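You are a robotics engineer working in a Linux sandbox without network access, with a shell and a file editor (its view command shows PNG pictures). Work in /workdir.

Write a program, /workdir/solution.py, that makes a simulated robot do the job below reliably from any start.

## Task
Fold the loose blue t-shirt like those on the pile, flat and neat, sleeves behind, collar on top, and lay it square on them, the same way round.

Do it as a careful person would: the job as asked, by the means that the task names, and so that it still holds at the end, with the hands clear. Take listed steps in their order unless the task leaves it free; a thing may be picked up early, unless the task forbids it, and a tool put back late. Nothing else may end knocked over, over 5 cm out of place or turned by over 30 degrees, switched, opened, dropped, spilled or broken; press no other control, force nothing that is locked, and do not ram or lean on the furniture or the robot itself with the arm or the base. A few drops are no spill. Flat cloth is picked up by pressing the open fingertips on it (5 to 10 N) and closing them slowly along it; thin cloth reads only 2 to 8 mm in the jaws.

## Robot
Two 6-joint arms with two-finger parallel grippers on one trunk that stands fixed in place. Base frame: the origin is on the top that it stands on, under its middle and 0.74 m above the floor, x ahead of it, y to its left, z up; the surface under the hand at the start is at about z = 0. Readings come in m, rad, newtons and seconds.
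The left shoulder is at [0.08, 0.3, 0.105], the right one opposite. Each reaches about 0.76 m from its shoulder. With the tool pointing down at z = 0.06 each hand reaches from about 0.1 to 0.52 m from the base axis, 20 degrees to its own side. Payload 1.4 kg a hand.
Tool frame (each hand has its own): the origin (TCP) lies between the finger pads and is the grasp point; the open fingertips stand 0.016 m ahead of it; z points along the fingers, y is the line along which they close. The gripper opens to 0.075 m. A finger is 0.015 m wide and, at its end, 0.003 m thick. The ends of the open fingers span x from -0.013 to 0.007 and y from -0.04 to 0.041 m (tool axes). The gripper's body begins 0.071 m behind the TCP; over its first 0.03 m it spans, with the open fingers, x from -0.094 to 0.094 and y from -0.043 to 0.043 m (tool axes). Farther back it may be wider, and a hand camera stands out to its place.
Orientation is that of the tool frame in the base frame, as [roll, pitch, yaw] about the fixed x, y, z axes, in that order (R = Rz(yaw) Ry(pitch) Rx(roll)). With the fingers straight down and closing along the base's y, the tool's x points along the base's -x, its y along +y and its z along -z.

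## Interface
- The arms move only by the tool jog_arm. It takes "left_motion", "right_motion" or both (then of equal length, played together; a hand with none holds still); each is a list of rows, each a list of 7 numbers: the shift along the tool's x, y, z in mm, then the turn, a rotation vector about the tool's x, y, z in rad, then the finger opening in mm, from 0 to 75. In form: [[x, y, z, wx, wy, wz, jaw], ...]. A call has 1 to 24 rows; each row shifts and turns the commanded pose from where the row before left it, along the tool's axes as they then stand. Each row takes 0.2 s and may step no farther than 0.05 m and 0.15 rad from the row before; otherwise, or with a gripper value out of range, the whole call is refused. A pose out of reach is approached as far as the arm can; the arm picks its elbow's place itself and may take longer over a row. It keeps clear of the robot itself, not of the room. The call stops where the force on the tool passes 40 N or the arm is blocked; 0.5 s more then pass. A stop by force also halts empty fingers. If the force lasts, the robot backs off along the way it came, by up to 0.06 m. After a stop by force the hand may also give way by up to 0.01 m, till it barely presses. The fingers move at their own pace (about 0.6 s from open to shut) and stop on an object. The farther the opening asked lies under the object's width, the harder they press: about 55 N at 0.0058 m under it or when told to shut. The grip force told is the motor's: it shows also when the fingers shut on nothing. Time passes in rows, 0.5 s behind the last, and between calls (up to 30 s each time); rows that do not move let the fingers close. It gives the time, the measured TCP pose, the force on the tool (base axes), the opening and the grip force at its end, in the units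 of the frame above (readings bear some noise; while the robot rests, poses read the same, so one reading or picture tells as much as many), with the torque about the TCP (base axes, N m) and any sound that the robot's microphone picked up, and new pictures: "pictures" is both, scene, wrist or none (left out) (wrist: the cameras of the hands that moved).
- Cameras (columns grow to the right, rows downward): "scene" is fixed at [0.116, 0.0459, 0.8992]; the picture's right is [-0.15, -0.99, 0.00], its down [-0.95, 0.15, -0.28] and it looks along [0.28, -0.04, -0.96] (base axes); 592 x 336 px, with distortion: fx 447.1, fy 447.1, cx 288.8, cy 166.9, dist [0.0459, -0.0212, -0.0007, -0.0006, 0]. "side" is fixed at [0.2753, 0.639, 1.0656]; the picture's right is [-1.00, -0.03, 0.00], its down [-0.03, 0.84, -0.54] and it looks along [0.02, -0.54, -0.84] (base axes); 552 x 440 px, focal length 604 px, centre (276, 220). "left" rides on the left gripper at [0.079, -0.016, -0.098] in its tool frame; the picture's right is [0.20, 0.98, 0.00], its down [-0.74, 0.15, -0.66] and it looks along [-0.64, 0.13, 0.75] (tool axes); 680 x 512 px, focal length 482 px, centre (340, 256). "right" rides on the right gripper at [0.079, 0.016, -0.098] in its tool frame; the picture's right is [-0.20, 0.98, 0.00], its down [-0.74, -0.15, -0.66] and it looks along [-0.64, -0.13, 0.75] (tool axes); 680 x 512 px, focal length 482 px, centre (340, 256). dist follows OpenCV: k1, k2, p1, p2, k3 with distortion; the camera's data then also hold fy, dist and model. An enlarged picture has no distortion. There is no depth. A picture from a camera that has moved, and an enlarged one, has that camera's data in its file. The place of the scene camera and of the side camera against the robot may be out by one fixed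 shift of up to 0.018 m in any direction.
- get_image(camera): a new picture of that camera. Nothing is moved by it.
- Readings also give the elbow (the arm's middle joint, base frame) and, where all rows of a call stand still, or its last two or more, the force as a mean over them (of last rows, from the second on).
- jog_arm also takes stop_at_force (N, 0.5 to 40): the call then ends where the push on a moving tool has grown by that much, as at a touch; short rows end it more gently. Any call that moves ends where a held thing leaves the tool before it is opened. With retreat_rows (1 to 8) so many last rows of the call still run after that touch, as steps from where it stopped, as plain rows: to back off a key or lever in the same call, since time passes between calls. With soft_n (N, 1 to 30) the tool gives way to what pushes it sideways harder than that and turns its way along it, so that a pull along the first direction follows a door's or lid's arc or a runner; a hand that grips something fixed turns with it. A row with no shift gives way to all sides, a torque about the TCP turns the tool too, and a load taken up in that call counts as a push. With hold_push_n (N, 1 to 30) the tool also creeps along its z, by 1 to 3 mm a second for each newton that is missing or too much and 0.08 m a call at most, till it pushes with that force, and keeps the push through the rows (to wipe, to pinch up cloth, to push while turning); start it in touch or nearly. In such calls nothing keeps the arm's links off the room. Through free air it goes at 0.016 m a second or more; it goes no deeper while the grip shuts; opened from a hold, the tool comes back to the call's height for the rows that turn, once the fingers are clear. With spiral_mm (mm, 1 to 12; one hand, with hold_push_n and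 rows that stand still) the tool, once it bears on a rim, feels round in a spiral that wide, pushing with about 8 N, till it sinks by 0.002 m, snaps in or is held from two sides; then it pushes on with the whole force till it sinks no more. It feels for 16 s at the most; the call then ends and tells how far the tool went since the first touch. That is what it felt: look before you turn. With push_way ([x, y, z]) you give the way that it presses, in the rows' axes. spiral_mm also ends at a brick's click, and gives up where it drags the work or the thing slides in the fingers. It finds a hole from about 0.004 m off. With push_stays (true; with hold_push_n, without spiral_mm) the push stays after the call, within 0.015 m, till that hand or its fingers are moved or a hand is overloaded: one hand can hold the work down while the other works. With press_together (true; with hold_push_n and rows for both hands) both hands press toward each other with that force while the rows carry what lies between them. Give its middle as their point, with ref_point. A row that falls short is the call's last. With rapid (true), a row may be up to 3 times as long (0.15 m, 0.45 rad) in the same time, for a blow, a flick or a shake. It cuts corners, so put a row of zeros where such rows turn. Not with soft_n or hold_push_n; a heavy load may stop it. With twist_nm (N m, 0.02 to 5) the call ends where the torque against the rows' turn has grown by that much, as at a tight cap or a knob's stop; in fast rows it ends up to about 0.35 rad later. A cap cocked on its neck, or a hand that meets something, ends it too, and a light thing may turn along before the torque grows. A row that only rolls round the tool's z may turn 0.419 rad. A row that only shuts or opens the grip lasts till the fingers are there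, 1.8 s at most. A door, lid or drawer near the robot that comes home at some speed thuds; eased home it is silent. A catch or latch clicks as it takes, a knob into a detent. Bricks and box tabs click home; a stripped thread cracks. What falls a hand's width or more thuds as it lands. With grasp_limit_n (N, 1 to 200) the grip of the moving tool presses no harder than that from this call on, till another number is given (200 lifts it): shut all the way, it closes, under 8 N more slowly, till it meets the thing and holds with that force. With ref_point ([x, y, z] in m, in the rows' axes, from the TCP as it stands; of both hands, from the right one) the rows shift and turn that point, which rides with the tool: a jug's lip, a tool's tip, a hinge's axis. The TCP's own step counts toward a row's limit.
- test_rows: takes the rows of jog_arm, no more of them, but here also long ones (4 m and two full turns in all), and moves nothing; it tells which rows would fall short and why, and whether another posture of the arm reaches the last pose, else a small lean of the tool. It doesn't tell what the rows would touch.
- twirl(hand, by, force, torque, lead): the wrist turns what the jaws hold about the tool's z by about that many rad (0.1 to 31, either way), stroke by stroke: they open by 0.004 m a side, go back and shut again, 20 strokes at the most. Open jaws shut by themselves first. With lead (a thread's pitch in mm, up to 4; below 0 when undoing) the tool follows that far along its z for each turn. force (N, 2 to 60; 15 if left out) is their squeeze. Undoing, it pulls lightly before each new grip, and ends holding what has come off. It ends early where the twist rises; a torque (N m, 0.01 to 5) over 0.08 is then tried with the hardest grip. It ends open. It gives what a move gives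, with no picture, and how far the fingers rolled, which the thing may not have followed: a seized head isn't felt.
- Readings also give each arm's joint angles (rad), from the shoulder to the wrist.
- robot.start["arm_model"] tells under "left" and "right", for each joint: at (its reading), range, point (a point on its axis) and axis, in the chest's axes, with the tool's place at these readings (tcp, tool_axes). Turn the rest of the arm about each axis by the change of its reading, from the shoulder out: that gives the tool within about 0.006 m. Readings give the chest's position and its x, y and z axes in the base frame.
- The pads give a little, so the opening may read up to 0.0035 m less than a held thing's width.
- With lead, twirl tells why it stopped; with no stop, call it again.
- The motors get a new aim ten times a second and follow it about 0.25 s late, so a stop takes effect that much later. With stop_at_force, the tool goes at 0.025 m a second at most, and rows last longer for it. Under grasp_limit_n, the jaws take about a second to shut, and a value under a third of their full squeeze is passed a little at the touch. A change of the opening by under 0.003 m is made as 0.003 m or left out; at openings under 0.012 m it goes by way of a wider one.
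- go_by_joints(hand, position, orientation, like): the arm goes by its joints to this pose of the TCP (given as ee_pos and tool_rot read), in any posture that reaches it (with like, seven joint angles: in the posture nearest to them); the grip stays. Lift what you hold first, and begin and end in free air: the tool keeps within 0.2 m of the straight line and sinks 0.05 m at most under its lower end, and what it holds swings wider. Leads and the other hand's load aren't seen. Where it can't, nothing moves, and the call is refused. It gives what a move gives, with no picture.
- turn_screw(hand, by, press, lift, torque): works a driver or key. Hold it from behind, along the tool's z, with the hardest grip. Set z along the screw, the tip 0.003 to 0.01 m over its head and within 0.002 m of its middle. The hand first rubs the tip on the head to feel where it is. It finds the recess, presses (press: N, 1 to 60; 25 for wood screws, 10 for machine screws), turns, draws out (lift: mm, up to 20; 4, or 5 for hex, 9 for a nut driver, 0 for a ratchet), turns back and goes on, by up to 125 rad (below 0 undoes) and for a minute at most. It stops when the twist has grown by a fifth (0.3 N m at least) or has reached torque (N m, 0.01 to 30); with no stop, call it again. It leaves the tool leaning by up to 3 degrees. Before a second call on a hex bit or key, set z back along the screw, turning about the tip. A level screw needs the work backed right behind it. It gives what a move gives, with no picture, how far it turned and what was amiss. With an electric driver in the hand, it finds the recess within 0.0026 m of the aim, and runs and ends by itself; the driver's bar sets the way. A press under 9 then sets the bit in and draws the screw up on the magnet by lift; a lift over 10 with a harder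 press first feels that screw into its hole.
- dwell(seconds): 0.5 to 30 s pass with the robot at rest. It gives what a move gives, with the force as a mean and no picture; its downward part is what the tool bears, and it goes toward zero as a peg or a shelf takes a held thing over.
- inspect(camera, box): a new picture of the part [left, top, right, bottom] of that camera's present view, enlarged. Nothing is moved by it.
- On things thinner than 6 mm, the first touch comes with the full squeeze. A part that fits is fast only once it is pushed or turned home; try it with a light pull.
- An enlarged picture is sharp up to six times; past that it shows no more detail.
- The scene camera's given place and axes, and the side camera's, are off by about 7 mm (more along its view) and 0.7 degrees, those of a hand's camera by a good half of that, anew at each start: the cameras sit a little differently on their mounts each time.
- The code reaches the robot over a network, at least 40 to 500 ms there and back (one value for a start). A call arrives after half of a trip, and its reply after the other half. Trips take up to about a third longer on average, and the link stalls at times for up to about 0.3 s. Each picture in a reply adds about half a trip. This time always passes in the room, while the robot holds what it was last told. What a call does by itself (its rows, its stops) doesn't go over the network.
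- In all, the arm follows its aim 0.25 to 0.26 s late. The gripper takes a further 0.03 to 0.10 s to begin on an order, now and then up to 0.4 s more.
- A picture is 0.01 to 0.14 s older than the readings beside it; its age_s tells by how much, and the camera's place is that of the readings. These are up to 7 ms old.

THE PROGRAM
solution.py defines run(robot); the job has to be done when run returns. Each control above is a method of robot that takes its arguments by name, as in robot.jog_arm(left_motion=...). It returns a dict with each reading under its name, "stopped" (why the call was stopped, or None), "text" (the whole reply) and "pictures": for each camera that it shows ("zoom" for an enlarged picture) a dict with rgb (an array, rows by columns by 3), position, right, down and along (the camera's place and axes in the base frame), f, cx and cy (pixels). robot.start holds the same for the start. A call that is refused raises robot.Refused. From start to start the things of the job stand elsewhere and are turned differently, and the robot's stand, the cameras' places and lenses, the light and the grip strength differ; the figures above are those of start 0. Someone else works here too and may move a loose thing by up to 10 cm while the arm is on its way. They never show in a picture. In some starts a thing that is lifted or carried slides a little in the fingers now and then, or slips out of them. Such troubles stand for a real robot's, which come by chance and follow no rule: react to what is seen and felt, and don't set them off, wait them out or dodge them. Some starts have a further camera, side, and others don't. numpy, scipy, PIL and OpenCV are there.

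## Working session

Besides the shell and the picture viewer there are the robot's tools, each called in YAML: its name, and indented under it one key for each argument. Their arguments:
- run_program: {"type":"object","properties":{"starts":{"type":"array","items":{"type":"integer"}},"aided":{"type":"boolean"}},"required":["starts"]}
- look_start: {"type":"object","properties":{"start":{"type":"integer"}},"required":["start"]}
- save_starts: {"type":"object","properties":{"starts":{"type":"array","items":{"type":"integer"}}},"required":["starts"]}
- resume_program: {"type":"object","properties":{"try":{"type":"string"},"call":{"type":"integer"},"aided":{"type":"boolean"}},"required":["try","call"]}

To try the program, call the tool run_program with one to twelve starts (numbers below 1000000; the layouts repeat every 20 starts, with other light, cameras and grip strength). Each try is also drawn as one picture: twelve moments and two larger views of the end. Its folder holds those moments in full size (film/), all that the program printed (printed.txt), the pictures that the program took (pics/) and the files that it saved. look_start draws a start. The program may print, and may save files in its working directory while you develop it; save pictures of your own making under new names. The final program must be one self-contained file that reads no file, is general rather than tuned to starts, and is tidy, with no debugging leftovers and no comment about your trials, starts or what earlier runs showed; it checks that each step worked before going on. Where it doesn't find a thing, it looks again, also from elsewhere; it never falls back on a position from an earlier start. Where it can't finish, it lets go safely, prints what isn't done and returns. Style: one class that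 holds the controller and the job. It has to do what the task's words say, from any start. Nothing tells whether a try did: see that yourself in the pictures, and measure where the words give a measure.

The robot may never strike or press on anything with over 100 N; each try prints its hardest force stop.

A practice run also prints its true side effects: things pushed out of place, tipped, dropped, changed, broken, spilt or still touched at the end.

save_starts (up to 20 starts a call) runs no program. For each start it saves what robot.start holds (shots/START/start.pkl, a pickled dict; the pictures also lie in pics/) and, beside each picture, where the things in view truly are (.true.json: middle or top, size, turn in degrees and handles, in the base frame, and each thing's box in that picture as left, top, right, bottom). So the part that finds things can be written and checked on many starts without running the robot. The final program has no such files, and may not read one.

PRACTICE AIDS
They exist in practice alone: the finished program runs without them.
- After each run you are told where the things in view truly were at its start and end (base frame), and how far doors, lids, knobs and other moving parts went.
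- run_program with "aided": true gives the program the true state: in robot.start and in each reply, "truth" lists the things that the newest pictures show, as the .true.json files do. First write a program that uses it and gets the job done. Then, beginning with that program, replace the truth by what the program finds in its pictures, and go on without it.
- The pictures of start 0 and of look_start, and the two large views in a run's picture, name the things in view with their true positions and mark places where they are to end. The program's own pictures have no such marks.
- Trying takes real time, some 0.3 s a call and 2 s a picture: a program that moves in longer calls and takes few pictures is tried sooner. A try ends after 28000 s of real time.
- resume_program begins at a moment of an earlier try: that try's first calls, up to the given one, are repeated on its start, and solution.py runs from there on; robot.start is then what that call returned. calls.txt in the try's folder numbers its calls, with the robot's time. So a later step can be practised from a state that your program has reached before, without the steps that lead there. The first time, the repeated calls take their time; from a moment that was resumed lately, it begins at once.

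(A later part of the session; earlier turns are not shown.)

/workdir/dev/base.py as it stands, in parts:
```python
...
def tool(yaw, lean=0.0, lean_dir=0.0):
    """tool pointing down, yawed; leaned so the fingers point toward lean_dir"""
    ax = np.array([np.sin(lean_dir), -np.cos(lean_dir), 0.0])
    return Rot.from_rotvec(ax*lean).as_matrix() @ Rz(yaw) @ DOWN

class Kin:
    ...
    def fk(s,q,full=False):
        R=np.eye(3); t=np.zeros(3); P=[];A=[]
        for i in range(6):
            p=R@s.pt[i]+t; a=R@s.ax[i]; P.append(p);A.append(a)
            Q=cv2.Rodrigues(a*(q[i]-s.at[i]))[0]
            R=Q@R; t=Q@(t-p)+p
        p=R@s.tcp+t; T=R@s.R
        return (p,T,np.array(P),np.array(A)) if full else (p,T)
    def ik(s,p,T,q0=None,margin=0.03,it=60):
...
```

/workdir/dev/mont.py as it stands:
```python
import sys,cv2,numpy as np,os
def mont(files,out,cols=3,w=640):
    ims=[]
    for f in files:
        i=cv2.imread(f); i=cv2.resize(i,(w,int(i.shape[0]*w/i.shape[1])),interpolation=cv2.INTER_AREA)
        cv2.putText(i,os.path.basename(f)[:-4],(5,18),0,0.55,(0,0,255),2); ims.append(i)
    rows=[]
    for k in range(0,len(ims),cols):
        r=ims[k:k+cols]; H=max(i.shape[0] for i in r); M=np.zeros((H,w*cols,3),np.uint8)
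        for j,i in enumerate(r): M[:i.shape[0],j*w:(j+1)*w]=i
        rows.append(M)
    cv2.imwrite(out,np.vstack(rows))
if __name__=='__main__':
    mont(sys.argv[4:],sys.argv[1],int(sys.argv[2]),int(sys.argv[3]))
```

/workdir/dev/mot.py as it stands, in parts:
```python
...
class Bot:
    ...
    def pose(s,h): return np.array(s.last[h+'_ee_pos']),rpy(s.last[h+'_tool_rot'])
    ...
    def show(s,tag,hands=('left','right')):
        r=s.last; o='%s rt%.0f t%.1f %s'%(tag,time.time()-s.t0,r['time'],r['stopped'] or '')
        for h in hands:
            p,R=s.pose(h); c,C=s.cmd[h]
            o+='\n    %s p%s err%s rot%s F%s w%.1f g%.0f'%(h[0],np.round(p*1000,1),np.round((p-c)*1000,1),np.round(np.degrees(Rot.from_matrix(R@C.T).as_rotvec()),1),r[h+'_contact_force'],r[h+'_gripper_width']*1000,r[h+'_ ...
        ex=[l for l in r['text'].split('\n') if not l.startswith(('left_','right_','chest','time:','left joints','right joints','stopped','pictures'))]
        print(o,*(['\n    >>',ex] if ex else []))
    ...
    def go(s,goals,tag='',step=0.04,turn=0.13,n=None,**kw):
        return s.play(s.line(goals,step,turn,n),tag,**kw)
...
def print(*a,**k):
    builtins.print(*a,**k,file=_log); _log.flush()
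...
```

View /workdir/tmp/m.png

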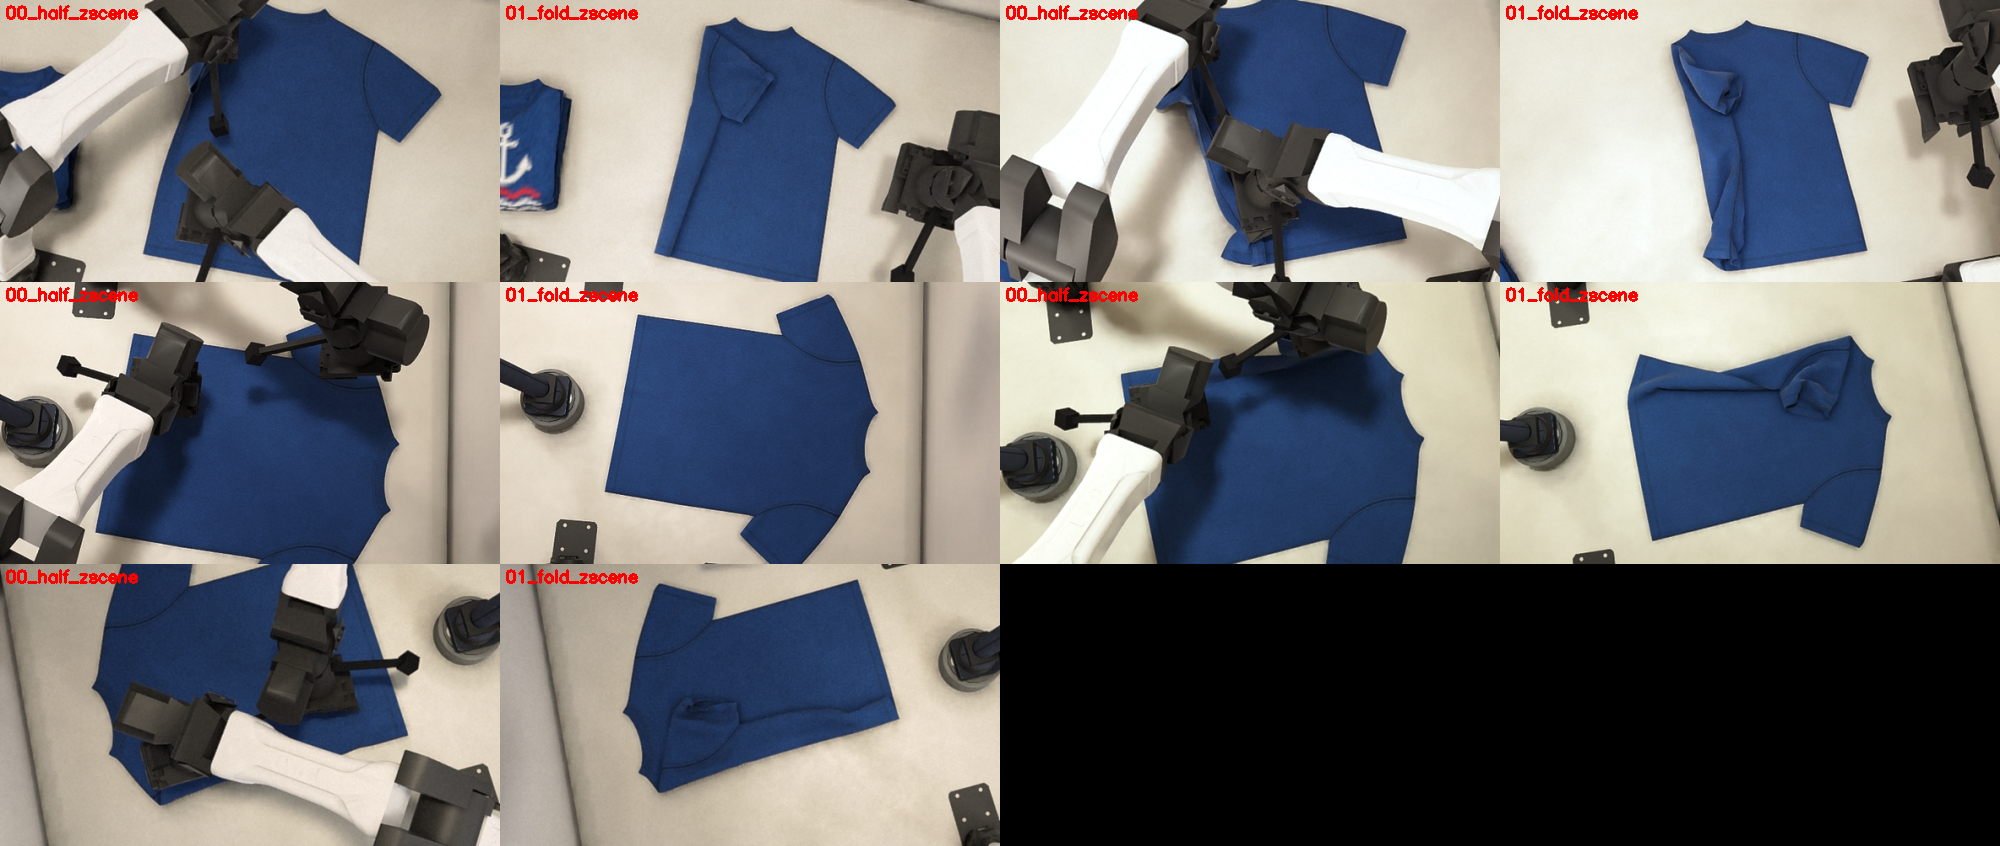

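```bash
cd /workdir; ls runs/008_start0/pics | grep png | tr '\n' ' '; for s in 0 7 9; do grep -A2 -E "^(press|shut|half|over)" runs/008_start$s/log.txt | tail -15 | cut -c1-130 | grep -v '^--'; done; python3 dev/mont.py tmp/m.png 5 400 $(for s in 14 0 7 9; do ls runs/008_start$s/pics/0{0[1-9],[1-9]?}_right.png; done) ;  python3 dev/mont.py tmp/m2.png 5 400 $(for s in 14 0 7 9; do ls runs/008_start$s/pics/0{0[1-9],[1-9]?}_left.png; done)
```

```text
000_left.png 000_right.png 000_scene.png 000_side.png 007_scene.png 010_left.png 010_right.png 013_left.png 013_right.png 014_left.png 014_right.png 016_zoom.png 018_left.png 018_right.png 019_left.png 019_right.png 025_zoom.png     r p[217.4 -53.8  27.7] err[-0.2  1.8 -7.3] rot[1.1 0.1 0.5] F[0.5, -0.1, 2.7] w39.9 g0
press rt50 t17.2 
    r p[175.7 136.9  28. ] err[ -9.2 -11.6 -11.1] rot[-0.6 -0.   1.7] F[1.5, 3.1, 7.8] w42.9 g0
    l p[436.5 223.1  20.6] err[-13.7  -2.7 -28.7] rot[ 0.9  3.4 -0.4] F[4.2, -1.5, 3.4] w42.9 g0
shut rt79 t21.9 
    r p[175.8 130.2  27.5] err[ 0.  -0.2  0. ] rot[ 0.   0.  -0.1] F[1.0, 9.0, 7.9] w1.8 g17
    l p[445.8 211.6  18.2] err[0.1 0.  0. ] rot[0. 0. 0.] F[-7.6, 3.5, 7.0] w1.8 g7
half rt96 t24.9 
    r p[182.1  61.8  58.8] err[  2.7 -18.5 -20.7] rot[-7.3 -0.3 -1.4] F[1.7, 5.4, 1.0] w1.8 g16
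    l p[454.4  86.2  91.8] err[ -0.4  -1.1 -38.1] rot[1.  3.5 1.7] F[1.6, -1.2, -2.0] w1.5 g7
over rt112 t28.5 
    r p[187.6  15.5  32.8] err[  4.6 -15.   -6.7] rot[-5.1 -0.5 -1.1] F[1.0, 2.6, 1.2] w1.8 g16
    l p[478.5 -37.2  27.7] err[14.7 -0.3 -2.5] rot[ 0.2 -1.2  3.1] F[0.7, -0.1, 3.3] w1.5 g7
    r p[ 260.  -126.1   27.9] err[-0.2  2.7 -7.1] rot[ 0.8 -0.2  0.7] F[-0.1, -1.0, 2.5] w40.0 g0
press rt35 t13.3 
    r p[170.1 127.3  22.3] err[ -0.1  -6.2 -12.1] rot[-0.1  1.2 -1. ] F[1.0, 0.4, 4.5] w37.1 g0
    l p[424.3 224.7  20.6] err[ -2.4  -4.6 -29.2] rot[ 1.3  2.6 -1.3] F[4.7, -1.7, 4.3] w37.1 g0
shut rt78 t22.3 
    r p[169.4 124.   21.7] err[0. 0. 0.] rot[0. 0. 0.] F[2.8, 4.0, 9.1] w0.0 g40
    l p[429.6 219.8  19.3] err[0.  0.1 0. ] rot[0. 0. 0.] F[4.4, -1.5, 8.5] w1.4 g52
half rt90 t24.7 
    r p[175.   67.1  65.9] err[ -1.4  -0.3 -24.8] rot[-3.6  0.1 -1.4] F[2.0, 4.8, 0.8] w0.0 g40
    l p[434.3  93.3 140.2] err[-11.4   3.2 -21.8] rot[0.9 3.4 1.4] F[-5.2, 2.7, -3.5] w1.4 g52
over rt100 t27.3 
    r p[183.3  13.7  22.2] err[ -0.2   2.8 -11.5] rot[-1.3 -0.3 -1.1] F[-0.9, 0.9, 2.4] w0.0 g40
    l p[463.  -28.5  27.7] err[ 1.1 11.2 -3.6] rot[1.6 0.2 2.9] F[1.8, -1.1, 3.9] w1.4 g52
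    r p[ 200.3 -154.6   31. ] err[ 2.6  0.9 -4. ] rot[ 1.1 -0.2  0.5] F[0.6, -0.5, 2.8] w40.0 g0
press rt32 t14.1 
    r p[209.6 125.8  23.1] err[14.1  2.5 -1.4] rot[ 1.8 -2.4  0.1] F[1.6, 2.2, 6.0] w43.0 g0
    l p[423.1 199.   25.3] err[-3.8 14.6 -8.4] rot[3.1 0.4 0.2] F[0.7, -0.3, 2.1] w43.0 g0
shut rt58 t19.0 
    r p[208.3 124.8  22.7] err[0. 0. 0.] rot[0. 0. 0.] F[0.8, -1.1, 6.7] w0.0 g39
    l p[428.1 194.5  17.9] err[0. 0. 0.] rot[0. 0. 0.] F[-1.0, -0.2, 7.4] w2.7 g50
half rt71 t21.7 
    r p[201.7  68.3  29.6] err[-10.1  -6.6 -35.1] rot[-5.9  2.7 -0.7] F[2.7, 6.0, -2.2] w0.0 g38
    l p[425.1  87.5  65.2] err[-11.    6.5 -33. ] rot[1.1 5.  1.5] F[0.2, 1.1, -1.4] w2.7 g50
over rt83 t24.3 
    r p[205.6  28.8  16.8] err[ -9.7   3.8 -17.9] rot[-1.6  2.7 -0. ] F[3.9, 3.6, 0.7] w0.0 g39
    l p[443.2 -25.7  24. ] err[-0.8  6.8 -5.9] rot[0.2 1.4 2.9] F[0.3, -0.4, 5.9] w2.7 g50ls: cannot access 'runs/008_start14/pics/00[1-9]_right.png': No such file or directory
ls: cannot access 'runs/008_start0/pics/00[1-9]_right.png': No such file or directory
ls: cannot access 'runs/008_start7/pics/00[1-9]_right.png': No such file or directory
ls: cannot access 'runs/008_start9/pics/00[1-9]_right.png': No such file or directory
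ls: cannot access 'runs/008_start14/pics/00[1-9]_left.png': No such file or directory
ls: cannot access 'runs/008_start0/pics/00[1-9]_left.png': No such file or directory
ls: cannot access 'runs/008_start7/pics/00[1-9]_left.png': No such file or directory
ls: cannot access 'runs/008_start9/pics/00[1-9]_left.png': No such file or directory
```

View /workdir/tmp/m.png

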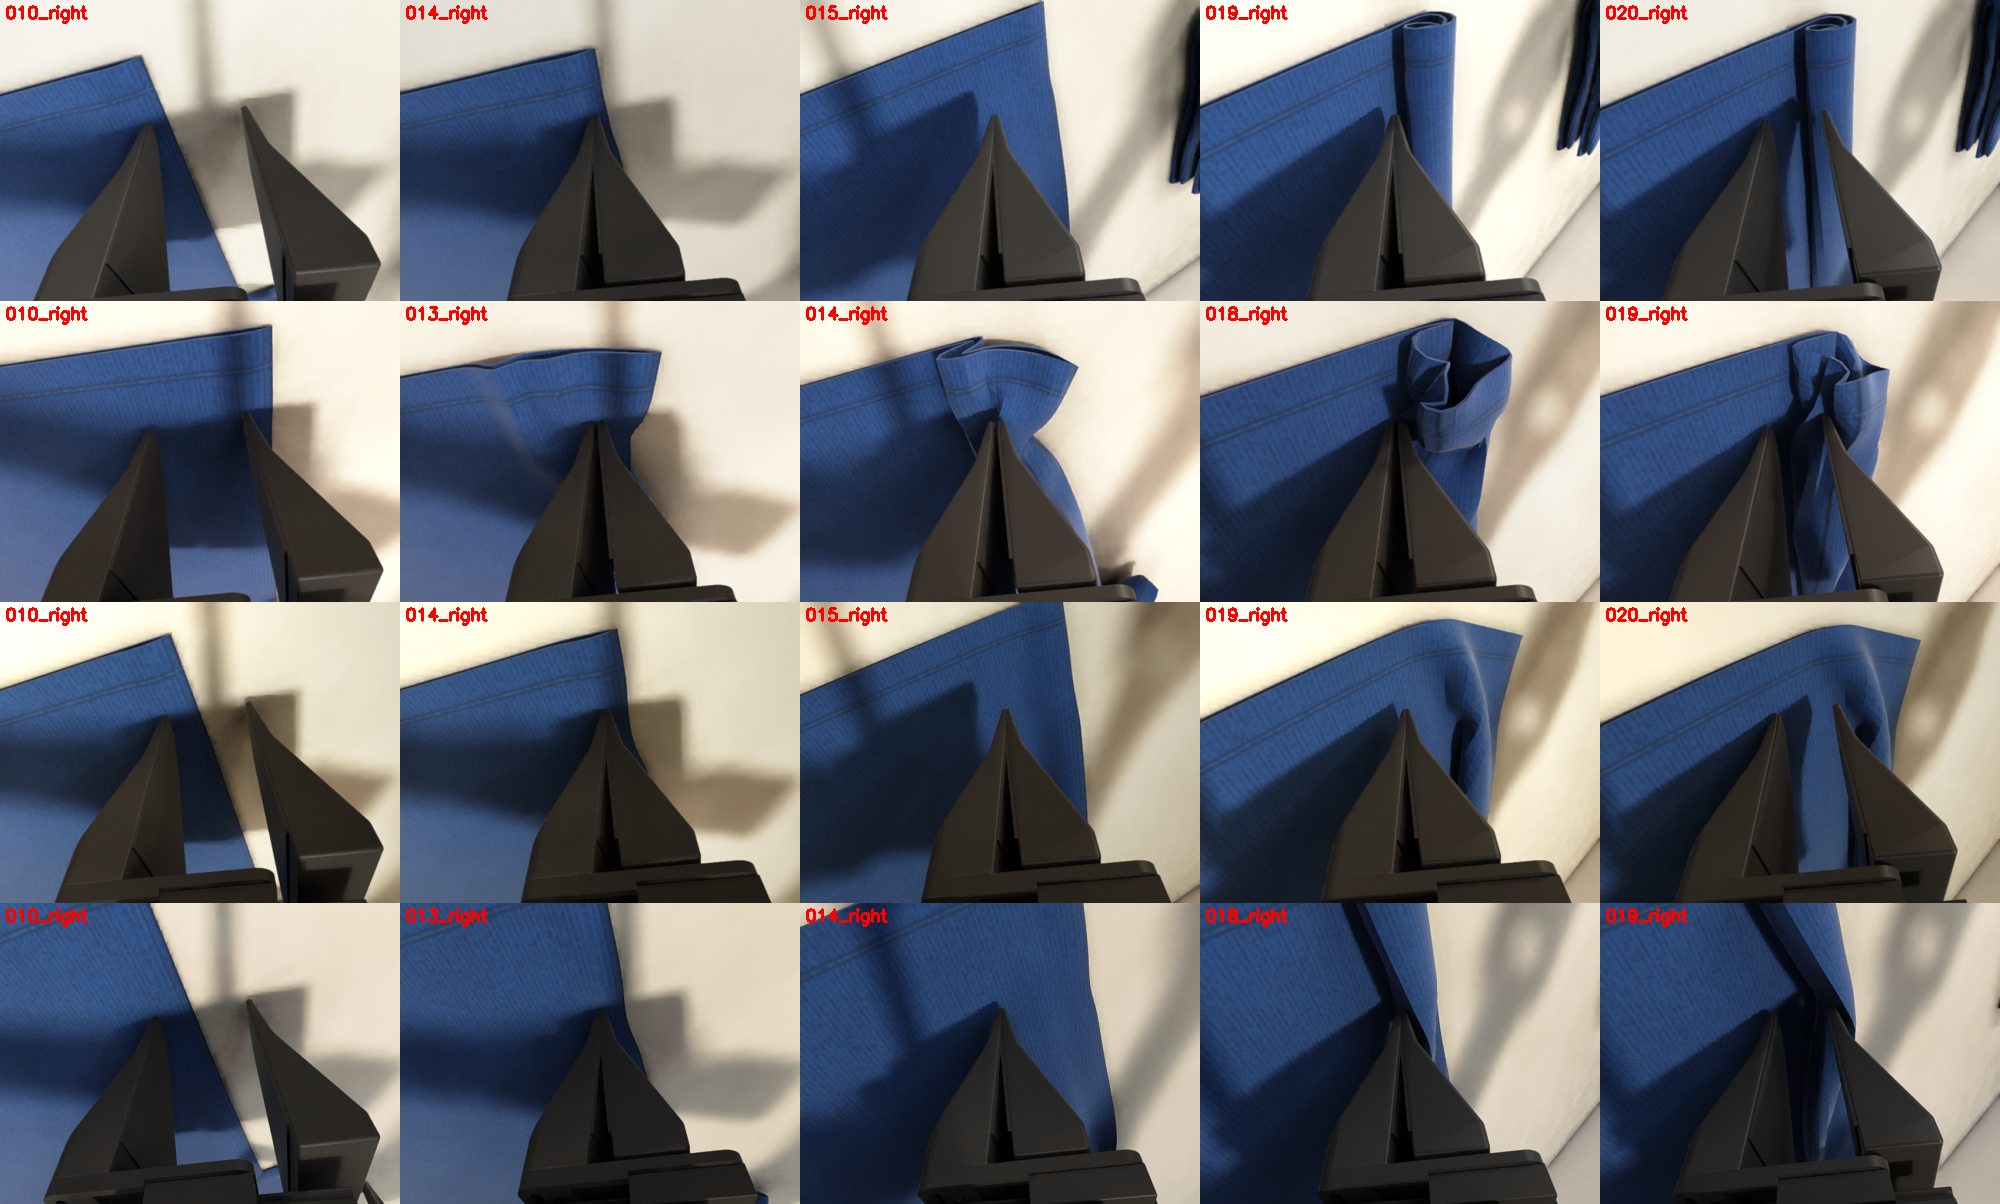

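View /workdir/tmp/m2.png

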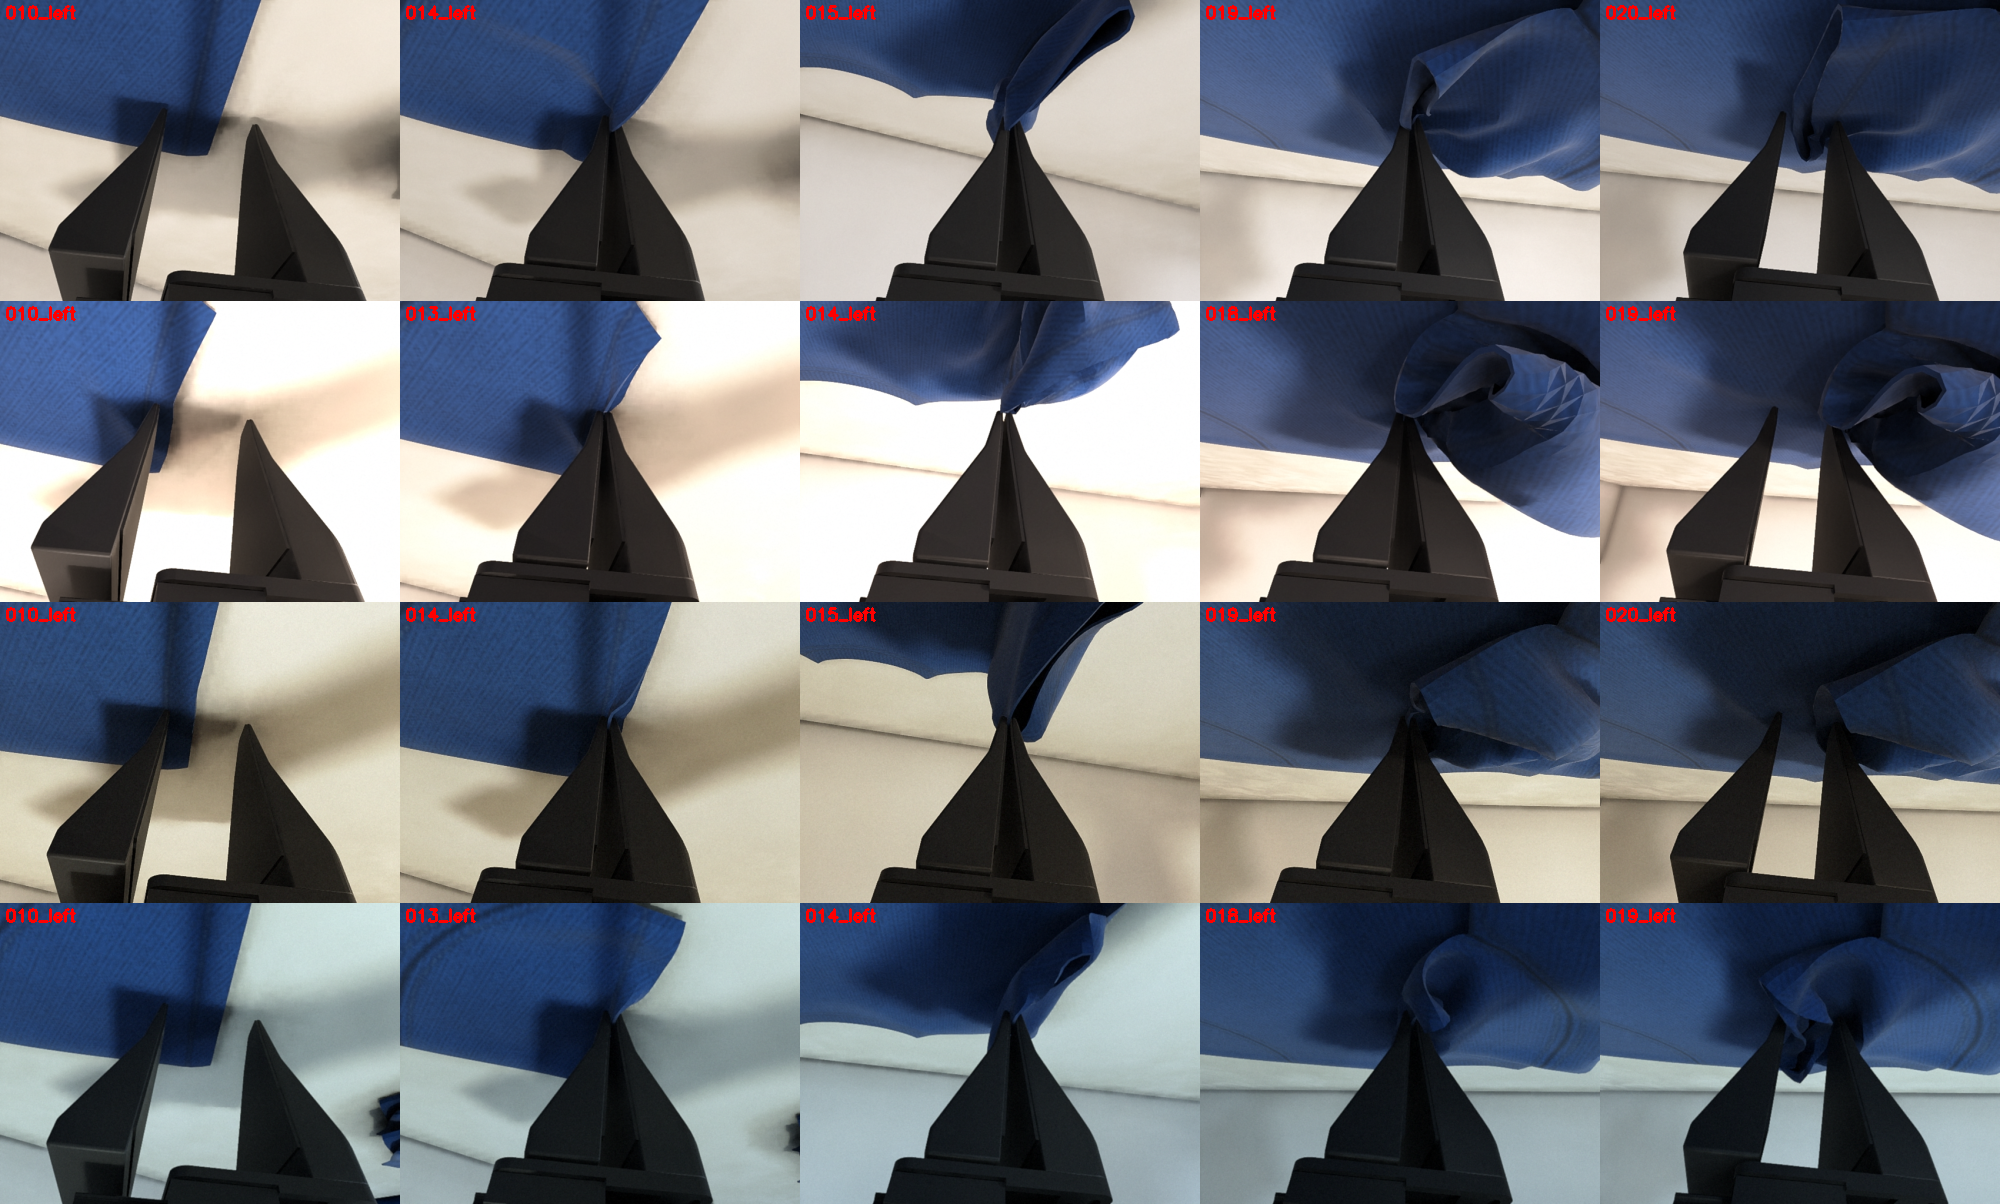

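```bash
cd /workdir; cat > dev/e7.py <<'EOF'
import pickle
def run(robot):
    b=Bot(robot); st=robot.start
    K={h:Kin(st['arm_model'][h],np.array(st['chest position'])) for h in ('left','right')}
    rng=np.random.default_rng(int(st['pictures']['scene']['position'][0]*1e4))
    Q={}
    for h,sg in (('left',1),('right',-1)):
        p=np.array([0.36,sg*0.27,0.11]); T=tool(0,0.1,0)
        b.last=robot.go_by_joints(hand=h,position=list(p),orientation=list(Rot.from_matrix(T).as_euler('xyz'))); b.cmd[h]=(p,T); b.show('gbj')
    out=[]
    def log(tag): out.append((tag,{h:(b.cmd[h],b.pose(h),b.last[h+'_joint angles'],b.last[h+'_contact_force']) for h in K},b.short))
    for i in range(45):
        G={}
        for h,sg in (('left',1),('right',-1)):
            while True:
                if i%3==0:
                    p=np.array([rng.uniform(0.2,0.46),sg*rng.uniform(0.14,0.26),rng.uniform(0.095,0.2)])
                    rad=np.arctan2(p[1]-sg*0.3,p[0]-0.06)
                    T=tool(rad+rng.uniform(-0.8,0.8),rng.uniform(0.1,0.55),rad+rng.uniform(-0.8,0.8))
                else:
                    p,T=b.cmd[h]; p=p+rng.normal(0,0.012,3); T=T@Rot.from_rotvec(rng.normal(0,0.04,3)).as_matrix()
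                q,e=K[h].ik(p,T,margin=0.12)
                if e<5e-4 and p[2]>0.085 and abs(p[1])<0.28: break
            G[h]=[(p,T,40)]
        b.go(G,'m%d'%i); log('m')
        if i%9==0:
            b.go({h:[(*b.cmd[h],40)] for h in K},'null',n=3); log('null')
    pickle.dump((st['arm_model'],st['chest position'],out),open('id.pkl','wb'))
    p=np.array([0.2,-0.33,0.04]); pl=np.array([0.5,0.42,0.04])
    b.go({'right':[(np.array([0.3,-0.3,0.1]),tool(0),40)],'left':[(pl+[0,0,0.06],tool(0.2,0.2,0.2),40)]},'over')
    for z in (0.04,0.02,0.01,0.0,-0.01,-0.02,0.0,0.02,0.04):
        b.go({'right':[(np.array([0.3,-0.3,z]),tool(0),40)],'left':[(np.r_[pl[:2],z],tool(0.2,0.2,0.2),40)]},'z%.2f'%z,n=2)
EOF
cat dev/base.py dev/mot.py dev/e7.py > solution.py
```

```text
(no output)
```

run_program:
  starts: [0,5,13,17]
  aided: true

```text
start 0: the program ran to its end; ended at 100 s after 62 calls; force stops 0; side effects: none; picture: runs/009_start0/film.png
truly, at the start (base frame, m): blue t-shirt middle [0.364, 0.051, 0.002], its own corners (two of the hem, then the upper outer ends) [[0.141, -0.126, 0.002], [0.125, 0.207, 0.002], [0.467, 0.309, 0.003], [0.491, -0.195, 0.003]], the middle of its top edge [0.567, 0.061, 0.002], 100% lying open; folded blue t-shirt middle [0.236, 0.496, 0.031], turned -62.0 degrees; folded blue t-shirt middle [0.239, 0.484, 0.01], turned -64.0 degrees
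truly, at the end (base frame, m): blue t-shirt middle [0.364, 0.051, 0.002], its own corners (two of the hem, then the upper outer ends) [[0.141, -0.126, 0.002], [0.125, 0.207, 0.002], [0.467, 0.309, 0.003], [0.491, -0.195, 0.003]], the middle of its top edge [0.567, 0.061, 0.002], 100% lying open; folded blue t-shirt middle [0.236, 0.496, 0.031], turned -62.0 degrees; folded blue t-shirt middle [0.239, 0.484, 0.01], turned -64.0 degrees

start 5: the program ran to its end; ended at 82 s after 62 calls; force stops 0; side effects: none; picture: runs/009_start5/film.png
truly, at the start (base frame, m): blue t-shirt middle [0.44, 0.081, 0.002], its own corners (two of the hem, then the upper outer ends) [[0.233, -0.115, 0.002], [0.188, 0.215, 0.002], [0.52, 0.346, 0.003], [0.588, -0.154, 0.003]], the middle of its top edge [0.641, 0.108, 0.002], 100% lying open; folded blue t-shirt middle [0.241, 0.469, 0.031], turned -74.0 degrees; folded blue t-shirt middle [0.243, 0.466, 0.01], turned -77.0 degrees
truly, at the end (base frame, m): blue t-shirt middle [0.44, 0.081, 0.002], its own corners (two of the hem, then the upper outer ends) [[0.233, -0.115, 0.002], [0.188, 0.215, 0.002], [0.52, 0.346, 0.003], [0.588, -0.154, 0.003]], the middle of its top edge [0.641, 0.108, 0.002], 100% lying open; folded blue t-shirt middle [0.241, 0.469, 0.031], turned -74.0 degrees; folded blue t-shirt middle [0.243, 0.466, 0.01], turned -77.0 degrees

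start 13: the program ran to its end; ended at 88 s after 62 calls; force stops 0; side effects: none; picture: runs/009_start13/film.png
truly, at the start (base frame, m): blue t-shirt middle [0.428, 0.038, 0.002], its own corners (two of the hem, then the upper outer ends) [[0.202, -0.136, 0.002], [0.191, 0.197, 0.002], [0.535, 0.294, 0.003], [0.551, -0.21, 0.003]], the middle of its top edge [0.631, 0.045, 0.002], 100% lying open; folded blue t-shirt middle [0.224, 0.483, 0.031], turned -89.0 degrees; folded blue t-shirt middle [0.223, 0.474, 0.01], turned -92.0 degrees
truly, at the end (base frame, m): blue t-shirt middle [0.428, 0.038, 0.002], its own corners (two of the hem, then the upper outer ends) [[0.202, -0.136, 0.002], [0.191, 0.197, 0.002], [0.535, 0.294, 0.003], [0.551, -0.21, 0.003]], the middle of its top edge [0.631, 0.045, 0.002], 100% lying open; folded blue t-shirt middle [0.224, 0.483, 0.031], turned -89.0 degrees; folded blue t-shirt middle [0.223, 0.474, 0.01], turned -92.0 degrees

start 17: the program ran to its end; ended at 78 s after 62 calls; force stops 0; side effects: none; picture: runs/009_start17/film.png
truly, at the start (base frame, m): blue t-shirt middle [0.463, 0.008, 0.002], its own corners (two of the hem, then the upper outer ends) [[0.216, -0.135, 0.002], [0.249, 0.197, 0.002], [0.602, 0.248, 0.003], [0.553, -0.254, 0.003]], the middle of its top edge [0.665, -0.011, 0.002], 100% lying open; folded blue t-shirt middle [0.28, 0.474, 0.031], turned -92.0 degrees; folded blue t-shirt middle [0.279, 0.463, 0.01], turned -94.0 degrees
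truly, at the end (base frame, m): blue t-shirt middle [0.463, 0.008, 0.002], its own corners (two of the hem, then the upper outer ends) [[0.216, -0.135, 0.002], [0.249, 0.197, 0.002], [0.602, 0.248, 0.003], [0.553, -0.254, 0.003]], the middle of its top edge [0.665, -0.011, 0.002], 100% lying open; folded blue t-shirt middle [0.28, 0.474, 0.031], turned -92.0 degrees; folded blue t-shirt middle [0.279, 0.463, 0.01], turned -94.0 degrees
```

```bash
cd /workdir; grep -c -E ">>|stopped" runs/009*/log.txt; head -6 runs/009_start0/log.txt | cut -c1-130; tail -27 runs/009_start0/log.txt | cut -c1-120; cat > tmp/id.py <<'EOF'
import sys; sys.path.insert(0,'dev')
from base import *
import pickle,glob
np.set_printoptions(precision=1,suppress=True,linewidth=200)
for f in sorted(glob.glob('runs/009*/id.pkl')):
    m,ch,out=pickle.load(open(f,'rb'))
    for h in ('left','right'):
        K=Kin(m[h],np.array(ch)); L=[];Dq=[];prev=None;fe=[];drift=[]
        for tag,o,short in out:
            (c,C),(p,R),q,F=o[h]; q=np.array(q)[[0,1,3,4,5,6]]
            fe.append(np.linalg.norm(K.fk(q)[0]-p))
            qc,_=K.ik(c,C,q,margin=0); qm,_=K.ik(p,R,q,margin=0)
            if prev is not None:
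                if tag=='m': L.append(qc-qm); Dq.append(qm-prev)
                else: drift.append(np.abs(qm-prev))
            prev=qm
        L=np.array(L)*1000;Dq=np.array(Dq)*1000
        print(f[5:17],h,'fk err',max(fe)*1000,'drift',np.max(drift,0)*1000)
        print('   up  ',np.array([np.median(L[Dq[:,j]>8,j]) for j in range(6)]),'sd',np.array([np.std(L[Dq[:,j]>8,j]) for j in range(6)]))
        print('   down',np.array([np.median(L[Dq[:,j]<-8,j]) for j in range(6)]),'sd',np.array([np.std(L[Dq[:,j]<-8,j]) for j in range(6)]))
EOF
python3 tmp/id.py
```

```text
runs/009_start0/log.txt:1
runs/009_start13/log.txt:1
runs/009_start17/log.txt:0
runs/009_start5/log.txt:0
gbj rt1 t1.2 
    l p[356.7 269.4 113.5] err[-3.3 -0.6  3.5] rot[-0.6  1.6 -1. ] F[3.9, 0.0, 3.2] w75.0 g0
    r p[ 398.2 -292.8  129.2] err[0.  0.4 0. ] rot[0. 0. 0.] F[0.0, 0.3, -0.2] w75.0 g0
gbj rt2 t2.5 
    l p[360.5 269.5 110.7] err[ 0.5 -0.5  0.7] rot[-0.5  0.5 -0.8] F[4.5, 0.4, 2.4] w75.0 g0
    r p[ 355.  -270.   110.6] err[-5.   0.   0.6] rot[0.6 2.6 0.8] F[4.4, -0.9, 1.9] w75.0 g0
z0.04 rt56 t88.6 
    r p[ 298.6 -301.5   52.6] err[-1.4 -1.5 12.6] rot[-1.5  0.9  2.5] F[0.8, 0.9, 2.4] w39.6 g0
    l p[488.8 422.5  40.4] err[-11.2   2.5   0.4] rot[-0.6  1.8  1. ] F[2.5, -0.3, 2.2] w39.9 g0
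z0.02 rt57 t90.0 
    r p[ 301.5 -301.9   30.4] err[ 1.5 -1.9 10.4] rot[-1.5 -0.   2.5] F[1.2, 0.9, 3.1] w39.6 g0
    l p[494.  424.4  22.4] err[-6.   4.4  2.4] rot[-0.1  0.3  1. ] F[2.0, -0.4, 1.9] w39.9 g0
z0.01 rt57 t91.3 
    r p[ 304.3 -301.6   21.4] err[ 4.3 -1.6 11.4] rot[-1.5 -0.4  2.5] F[0.3, 1.4, 2.6] w39.6 g0
    l p[495.8 424.9  18.1] err[-4.2  4.9  8.1] rot[ 0.1 -0.2  1.1] F[3.3, -0.5, 5.6] w39.9 g0
z0.00 rt58 t92.7 
    r p[ 303.4 -301.5   14.6] err[ 3.4 -1.5 14.6] rot[-1.5 -0.5  2.5] F[1.7, 0.3, 8.3] w39.6 g0
    l p[496.  425.   17.7] err[-4.   5.  17.7] rot[ 0.  -0.3  1. ] F[5.5, 0.1, 11.0] w39.9 g0
z-0.01 rt59 t94.0 
    r p[ 303.1 -301.8   13.8] err[ 3.1 -1.8 23.8] rot[-1.3 -0.5  2.3] F[3.1, 0.6, 14.7] w39.6 g0
    l p[495.8 425.1  17.1] err[-4.2  5.1 27.1] rot[ 0.1 -0.7  0.9] F[5.1, -0.1, 12.4] w39.9 g0
z-0.02 rt59 t95.3 
    r p[ 303.2 -301.7   12.5] err[ 3.2 -1.7 32.5] rot[-1.3 -0.5  2.3] F[3.1, 1.3, 23.0] w39.6 g0
    l p[495.7 425.1  16.3] err[-4.3  5.1 36.3] rot[ 0.3 -1.   1. ] F[3.2, -0.4, 16.3] w39.9 g0
z0.00 rt60 t96.7 
    r p[ 303.4 -301.9   14.3] err[ 3.4 -1.9 14.3] rot[-1.3 -0.5  2.3] F[2.9, 0.9, 10.5] w39.6 g0
    l p[495.5 424.8  17.4] err[-4.5  4.8 17.4] rot[ 0.3 -1.1  1. ] F[-1.0, -0.9, 8.7] w39.9 g0
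z0.02 rt61 t98.0 
    r p[ 301.9 -301.7   16.5] err[ 1.9 -1.7 -3.5] rot[-1.2 -0.3  2.3] F[-0.4, 0.0, -2.6] w39.6 g0
    l p[495.3 424.7  21.4] err[-4.7  4.7  1.4] rot[ 0.2 -0.7  1. ] F[-8.1, -3.3, -0.9] w39.9 g0
z0.04 rt62 t99.4 
    r p[ 299.1 -301.7   33.7] err[-0.9 -1.7 -6.3] rot[-1.2  1.3  2.3] F[0.5, 0.7, -2.9] w39.6 g0
    l p[495.7 424.7  36.9] err[-4.3  4.7 -3.1] rot[ 0.1 -0.5  0.9] F[-6.5, -2.6, -1.7] w39.9 g0
009_start0/i left fk err 0.8985163672270048 drift [ 3.4  1.8  3.5  8.  13.4 22.2]
   up   [ 6.7 13.9 12.  15.1 14.8 19.7] sd [ 5.1  5.3 10.2  9.9 15.6 12.4]
   down [ -3.9 -10.  -28.1 -19.5 -24.8 -24.8] sd [10.1 10.9 14.7 14.3 11.1 12.4]
009_start0/i right fk err 0.743323754721868 drift [ 6.2  2.9  7.3 32.5 12.7 19.3]
   up   [ 6.4 12.2 16.4 20.9 17.1 34.3] sd [ 5.9  8.1 13.  19.4 10.1 12.7]
   down [ -9.5 -14.  -12.2 -17.5 -19.3 -18.3] sd [ 5.2  8.6 14.  18.  10.3 12.7]
009_start13/ left fk err 0.7134610381977629 drift [ 1.4  1.   2.4 17.   7.5 31.6]
   up   [  8.8   3.1  23.6 -24.5  -1.7  35.6] sd [ 7.3 10.6 19.4 36.5 16.3 19.7]
   down [ -4.6 -24.   -6.5 -20.9 -24.8   1.4] sd [ 8.2  9.8 18.8 24.4 14.4 20.3]
009_start13/ right fk err 1.0174841141329276 drift [ 1.9  2.2  6.3 29.1  7.5 28.3]
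   up   [ 7.9 17.4  5.7 21.7 13.7  5.9] sd [ 8.5  8.3 15.1 20.4  7.9 13. ]
   down [ -5.   -7.9 -22.3 -19.3 -22.2 -24.2] sd [ 7.5  9.5 23.   9.2  9.5 15.3]
009_start17/ left fk err 0.8216403711497489 drift [ 1.6  2.4  3.1 15.9 11.4 21.5]
   up   [ 6.5 20.6 13.4 28.  16.9 19.6] sd [ 3.4  5.8  4.  14.   5.6 13.3]
   down [ -6.  -17.4 -26.2 -17.1 -21.7 -20.8] sd [3.8 6.2 5.6 9.9 7.9 9.6]
009_start17/ right fk err 0.9971912952925379 drift [ 1.1  1.8  4.4  9.  10.5 27.1]
   up   [ 8.7 15.3 13.5 19.9 20.9 27.2] sd [ 3.1  4.2  6.1  8.1  6.2 14.2]
   down [ -7.5 -13.1 -23.3 -19.3 -21.5 -22.1] sd [ 2.4  7.5  5.2  9.8 10.2 14.8]
009_start5/i left fk err 0.8082948654831631 drift [ 1.3  1.9  2.1 17.8  6.1 25.6]
   up   [ 8.7 13.2 16.6 18.2 22.7 22.8] sd [2.7 6.7 4.7 9.9 7.5 7.9]
   down [ -4.9 -13.5 -20.6 -18.4 -19.7 -17.2] sd [ 3.1  6.7  3.2 16.3  8.5 10.6]
009_start5/i right fk err 0.8381200005196443 drift [ 3.9  3.2  6.9 13.6 13.5 24.6]
   up   [ 5.5 13.1 17.1 25.4 16.5 20.6] sd [ 3.9  5.   2.9 10.4  6.7 11.2]
   down [ -6.9  -8.8 -23.6 -18.9 -19.4 -23.7] sd [ 2.8  6.9  3.9 14.7  5.7 17.6]
```

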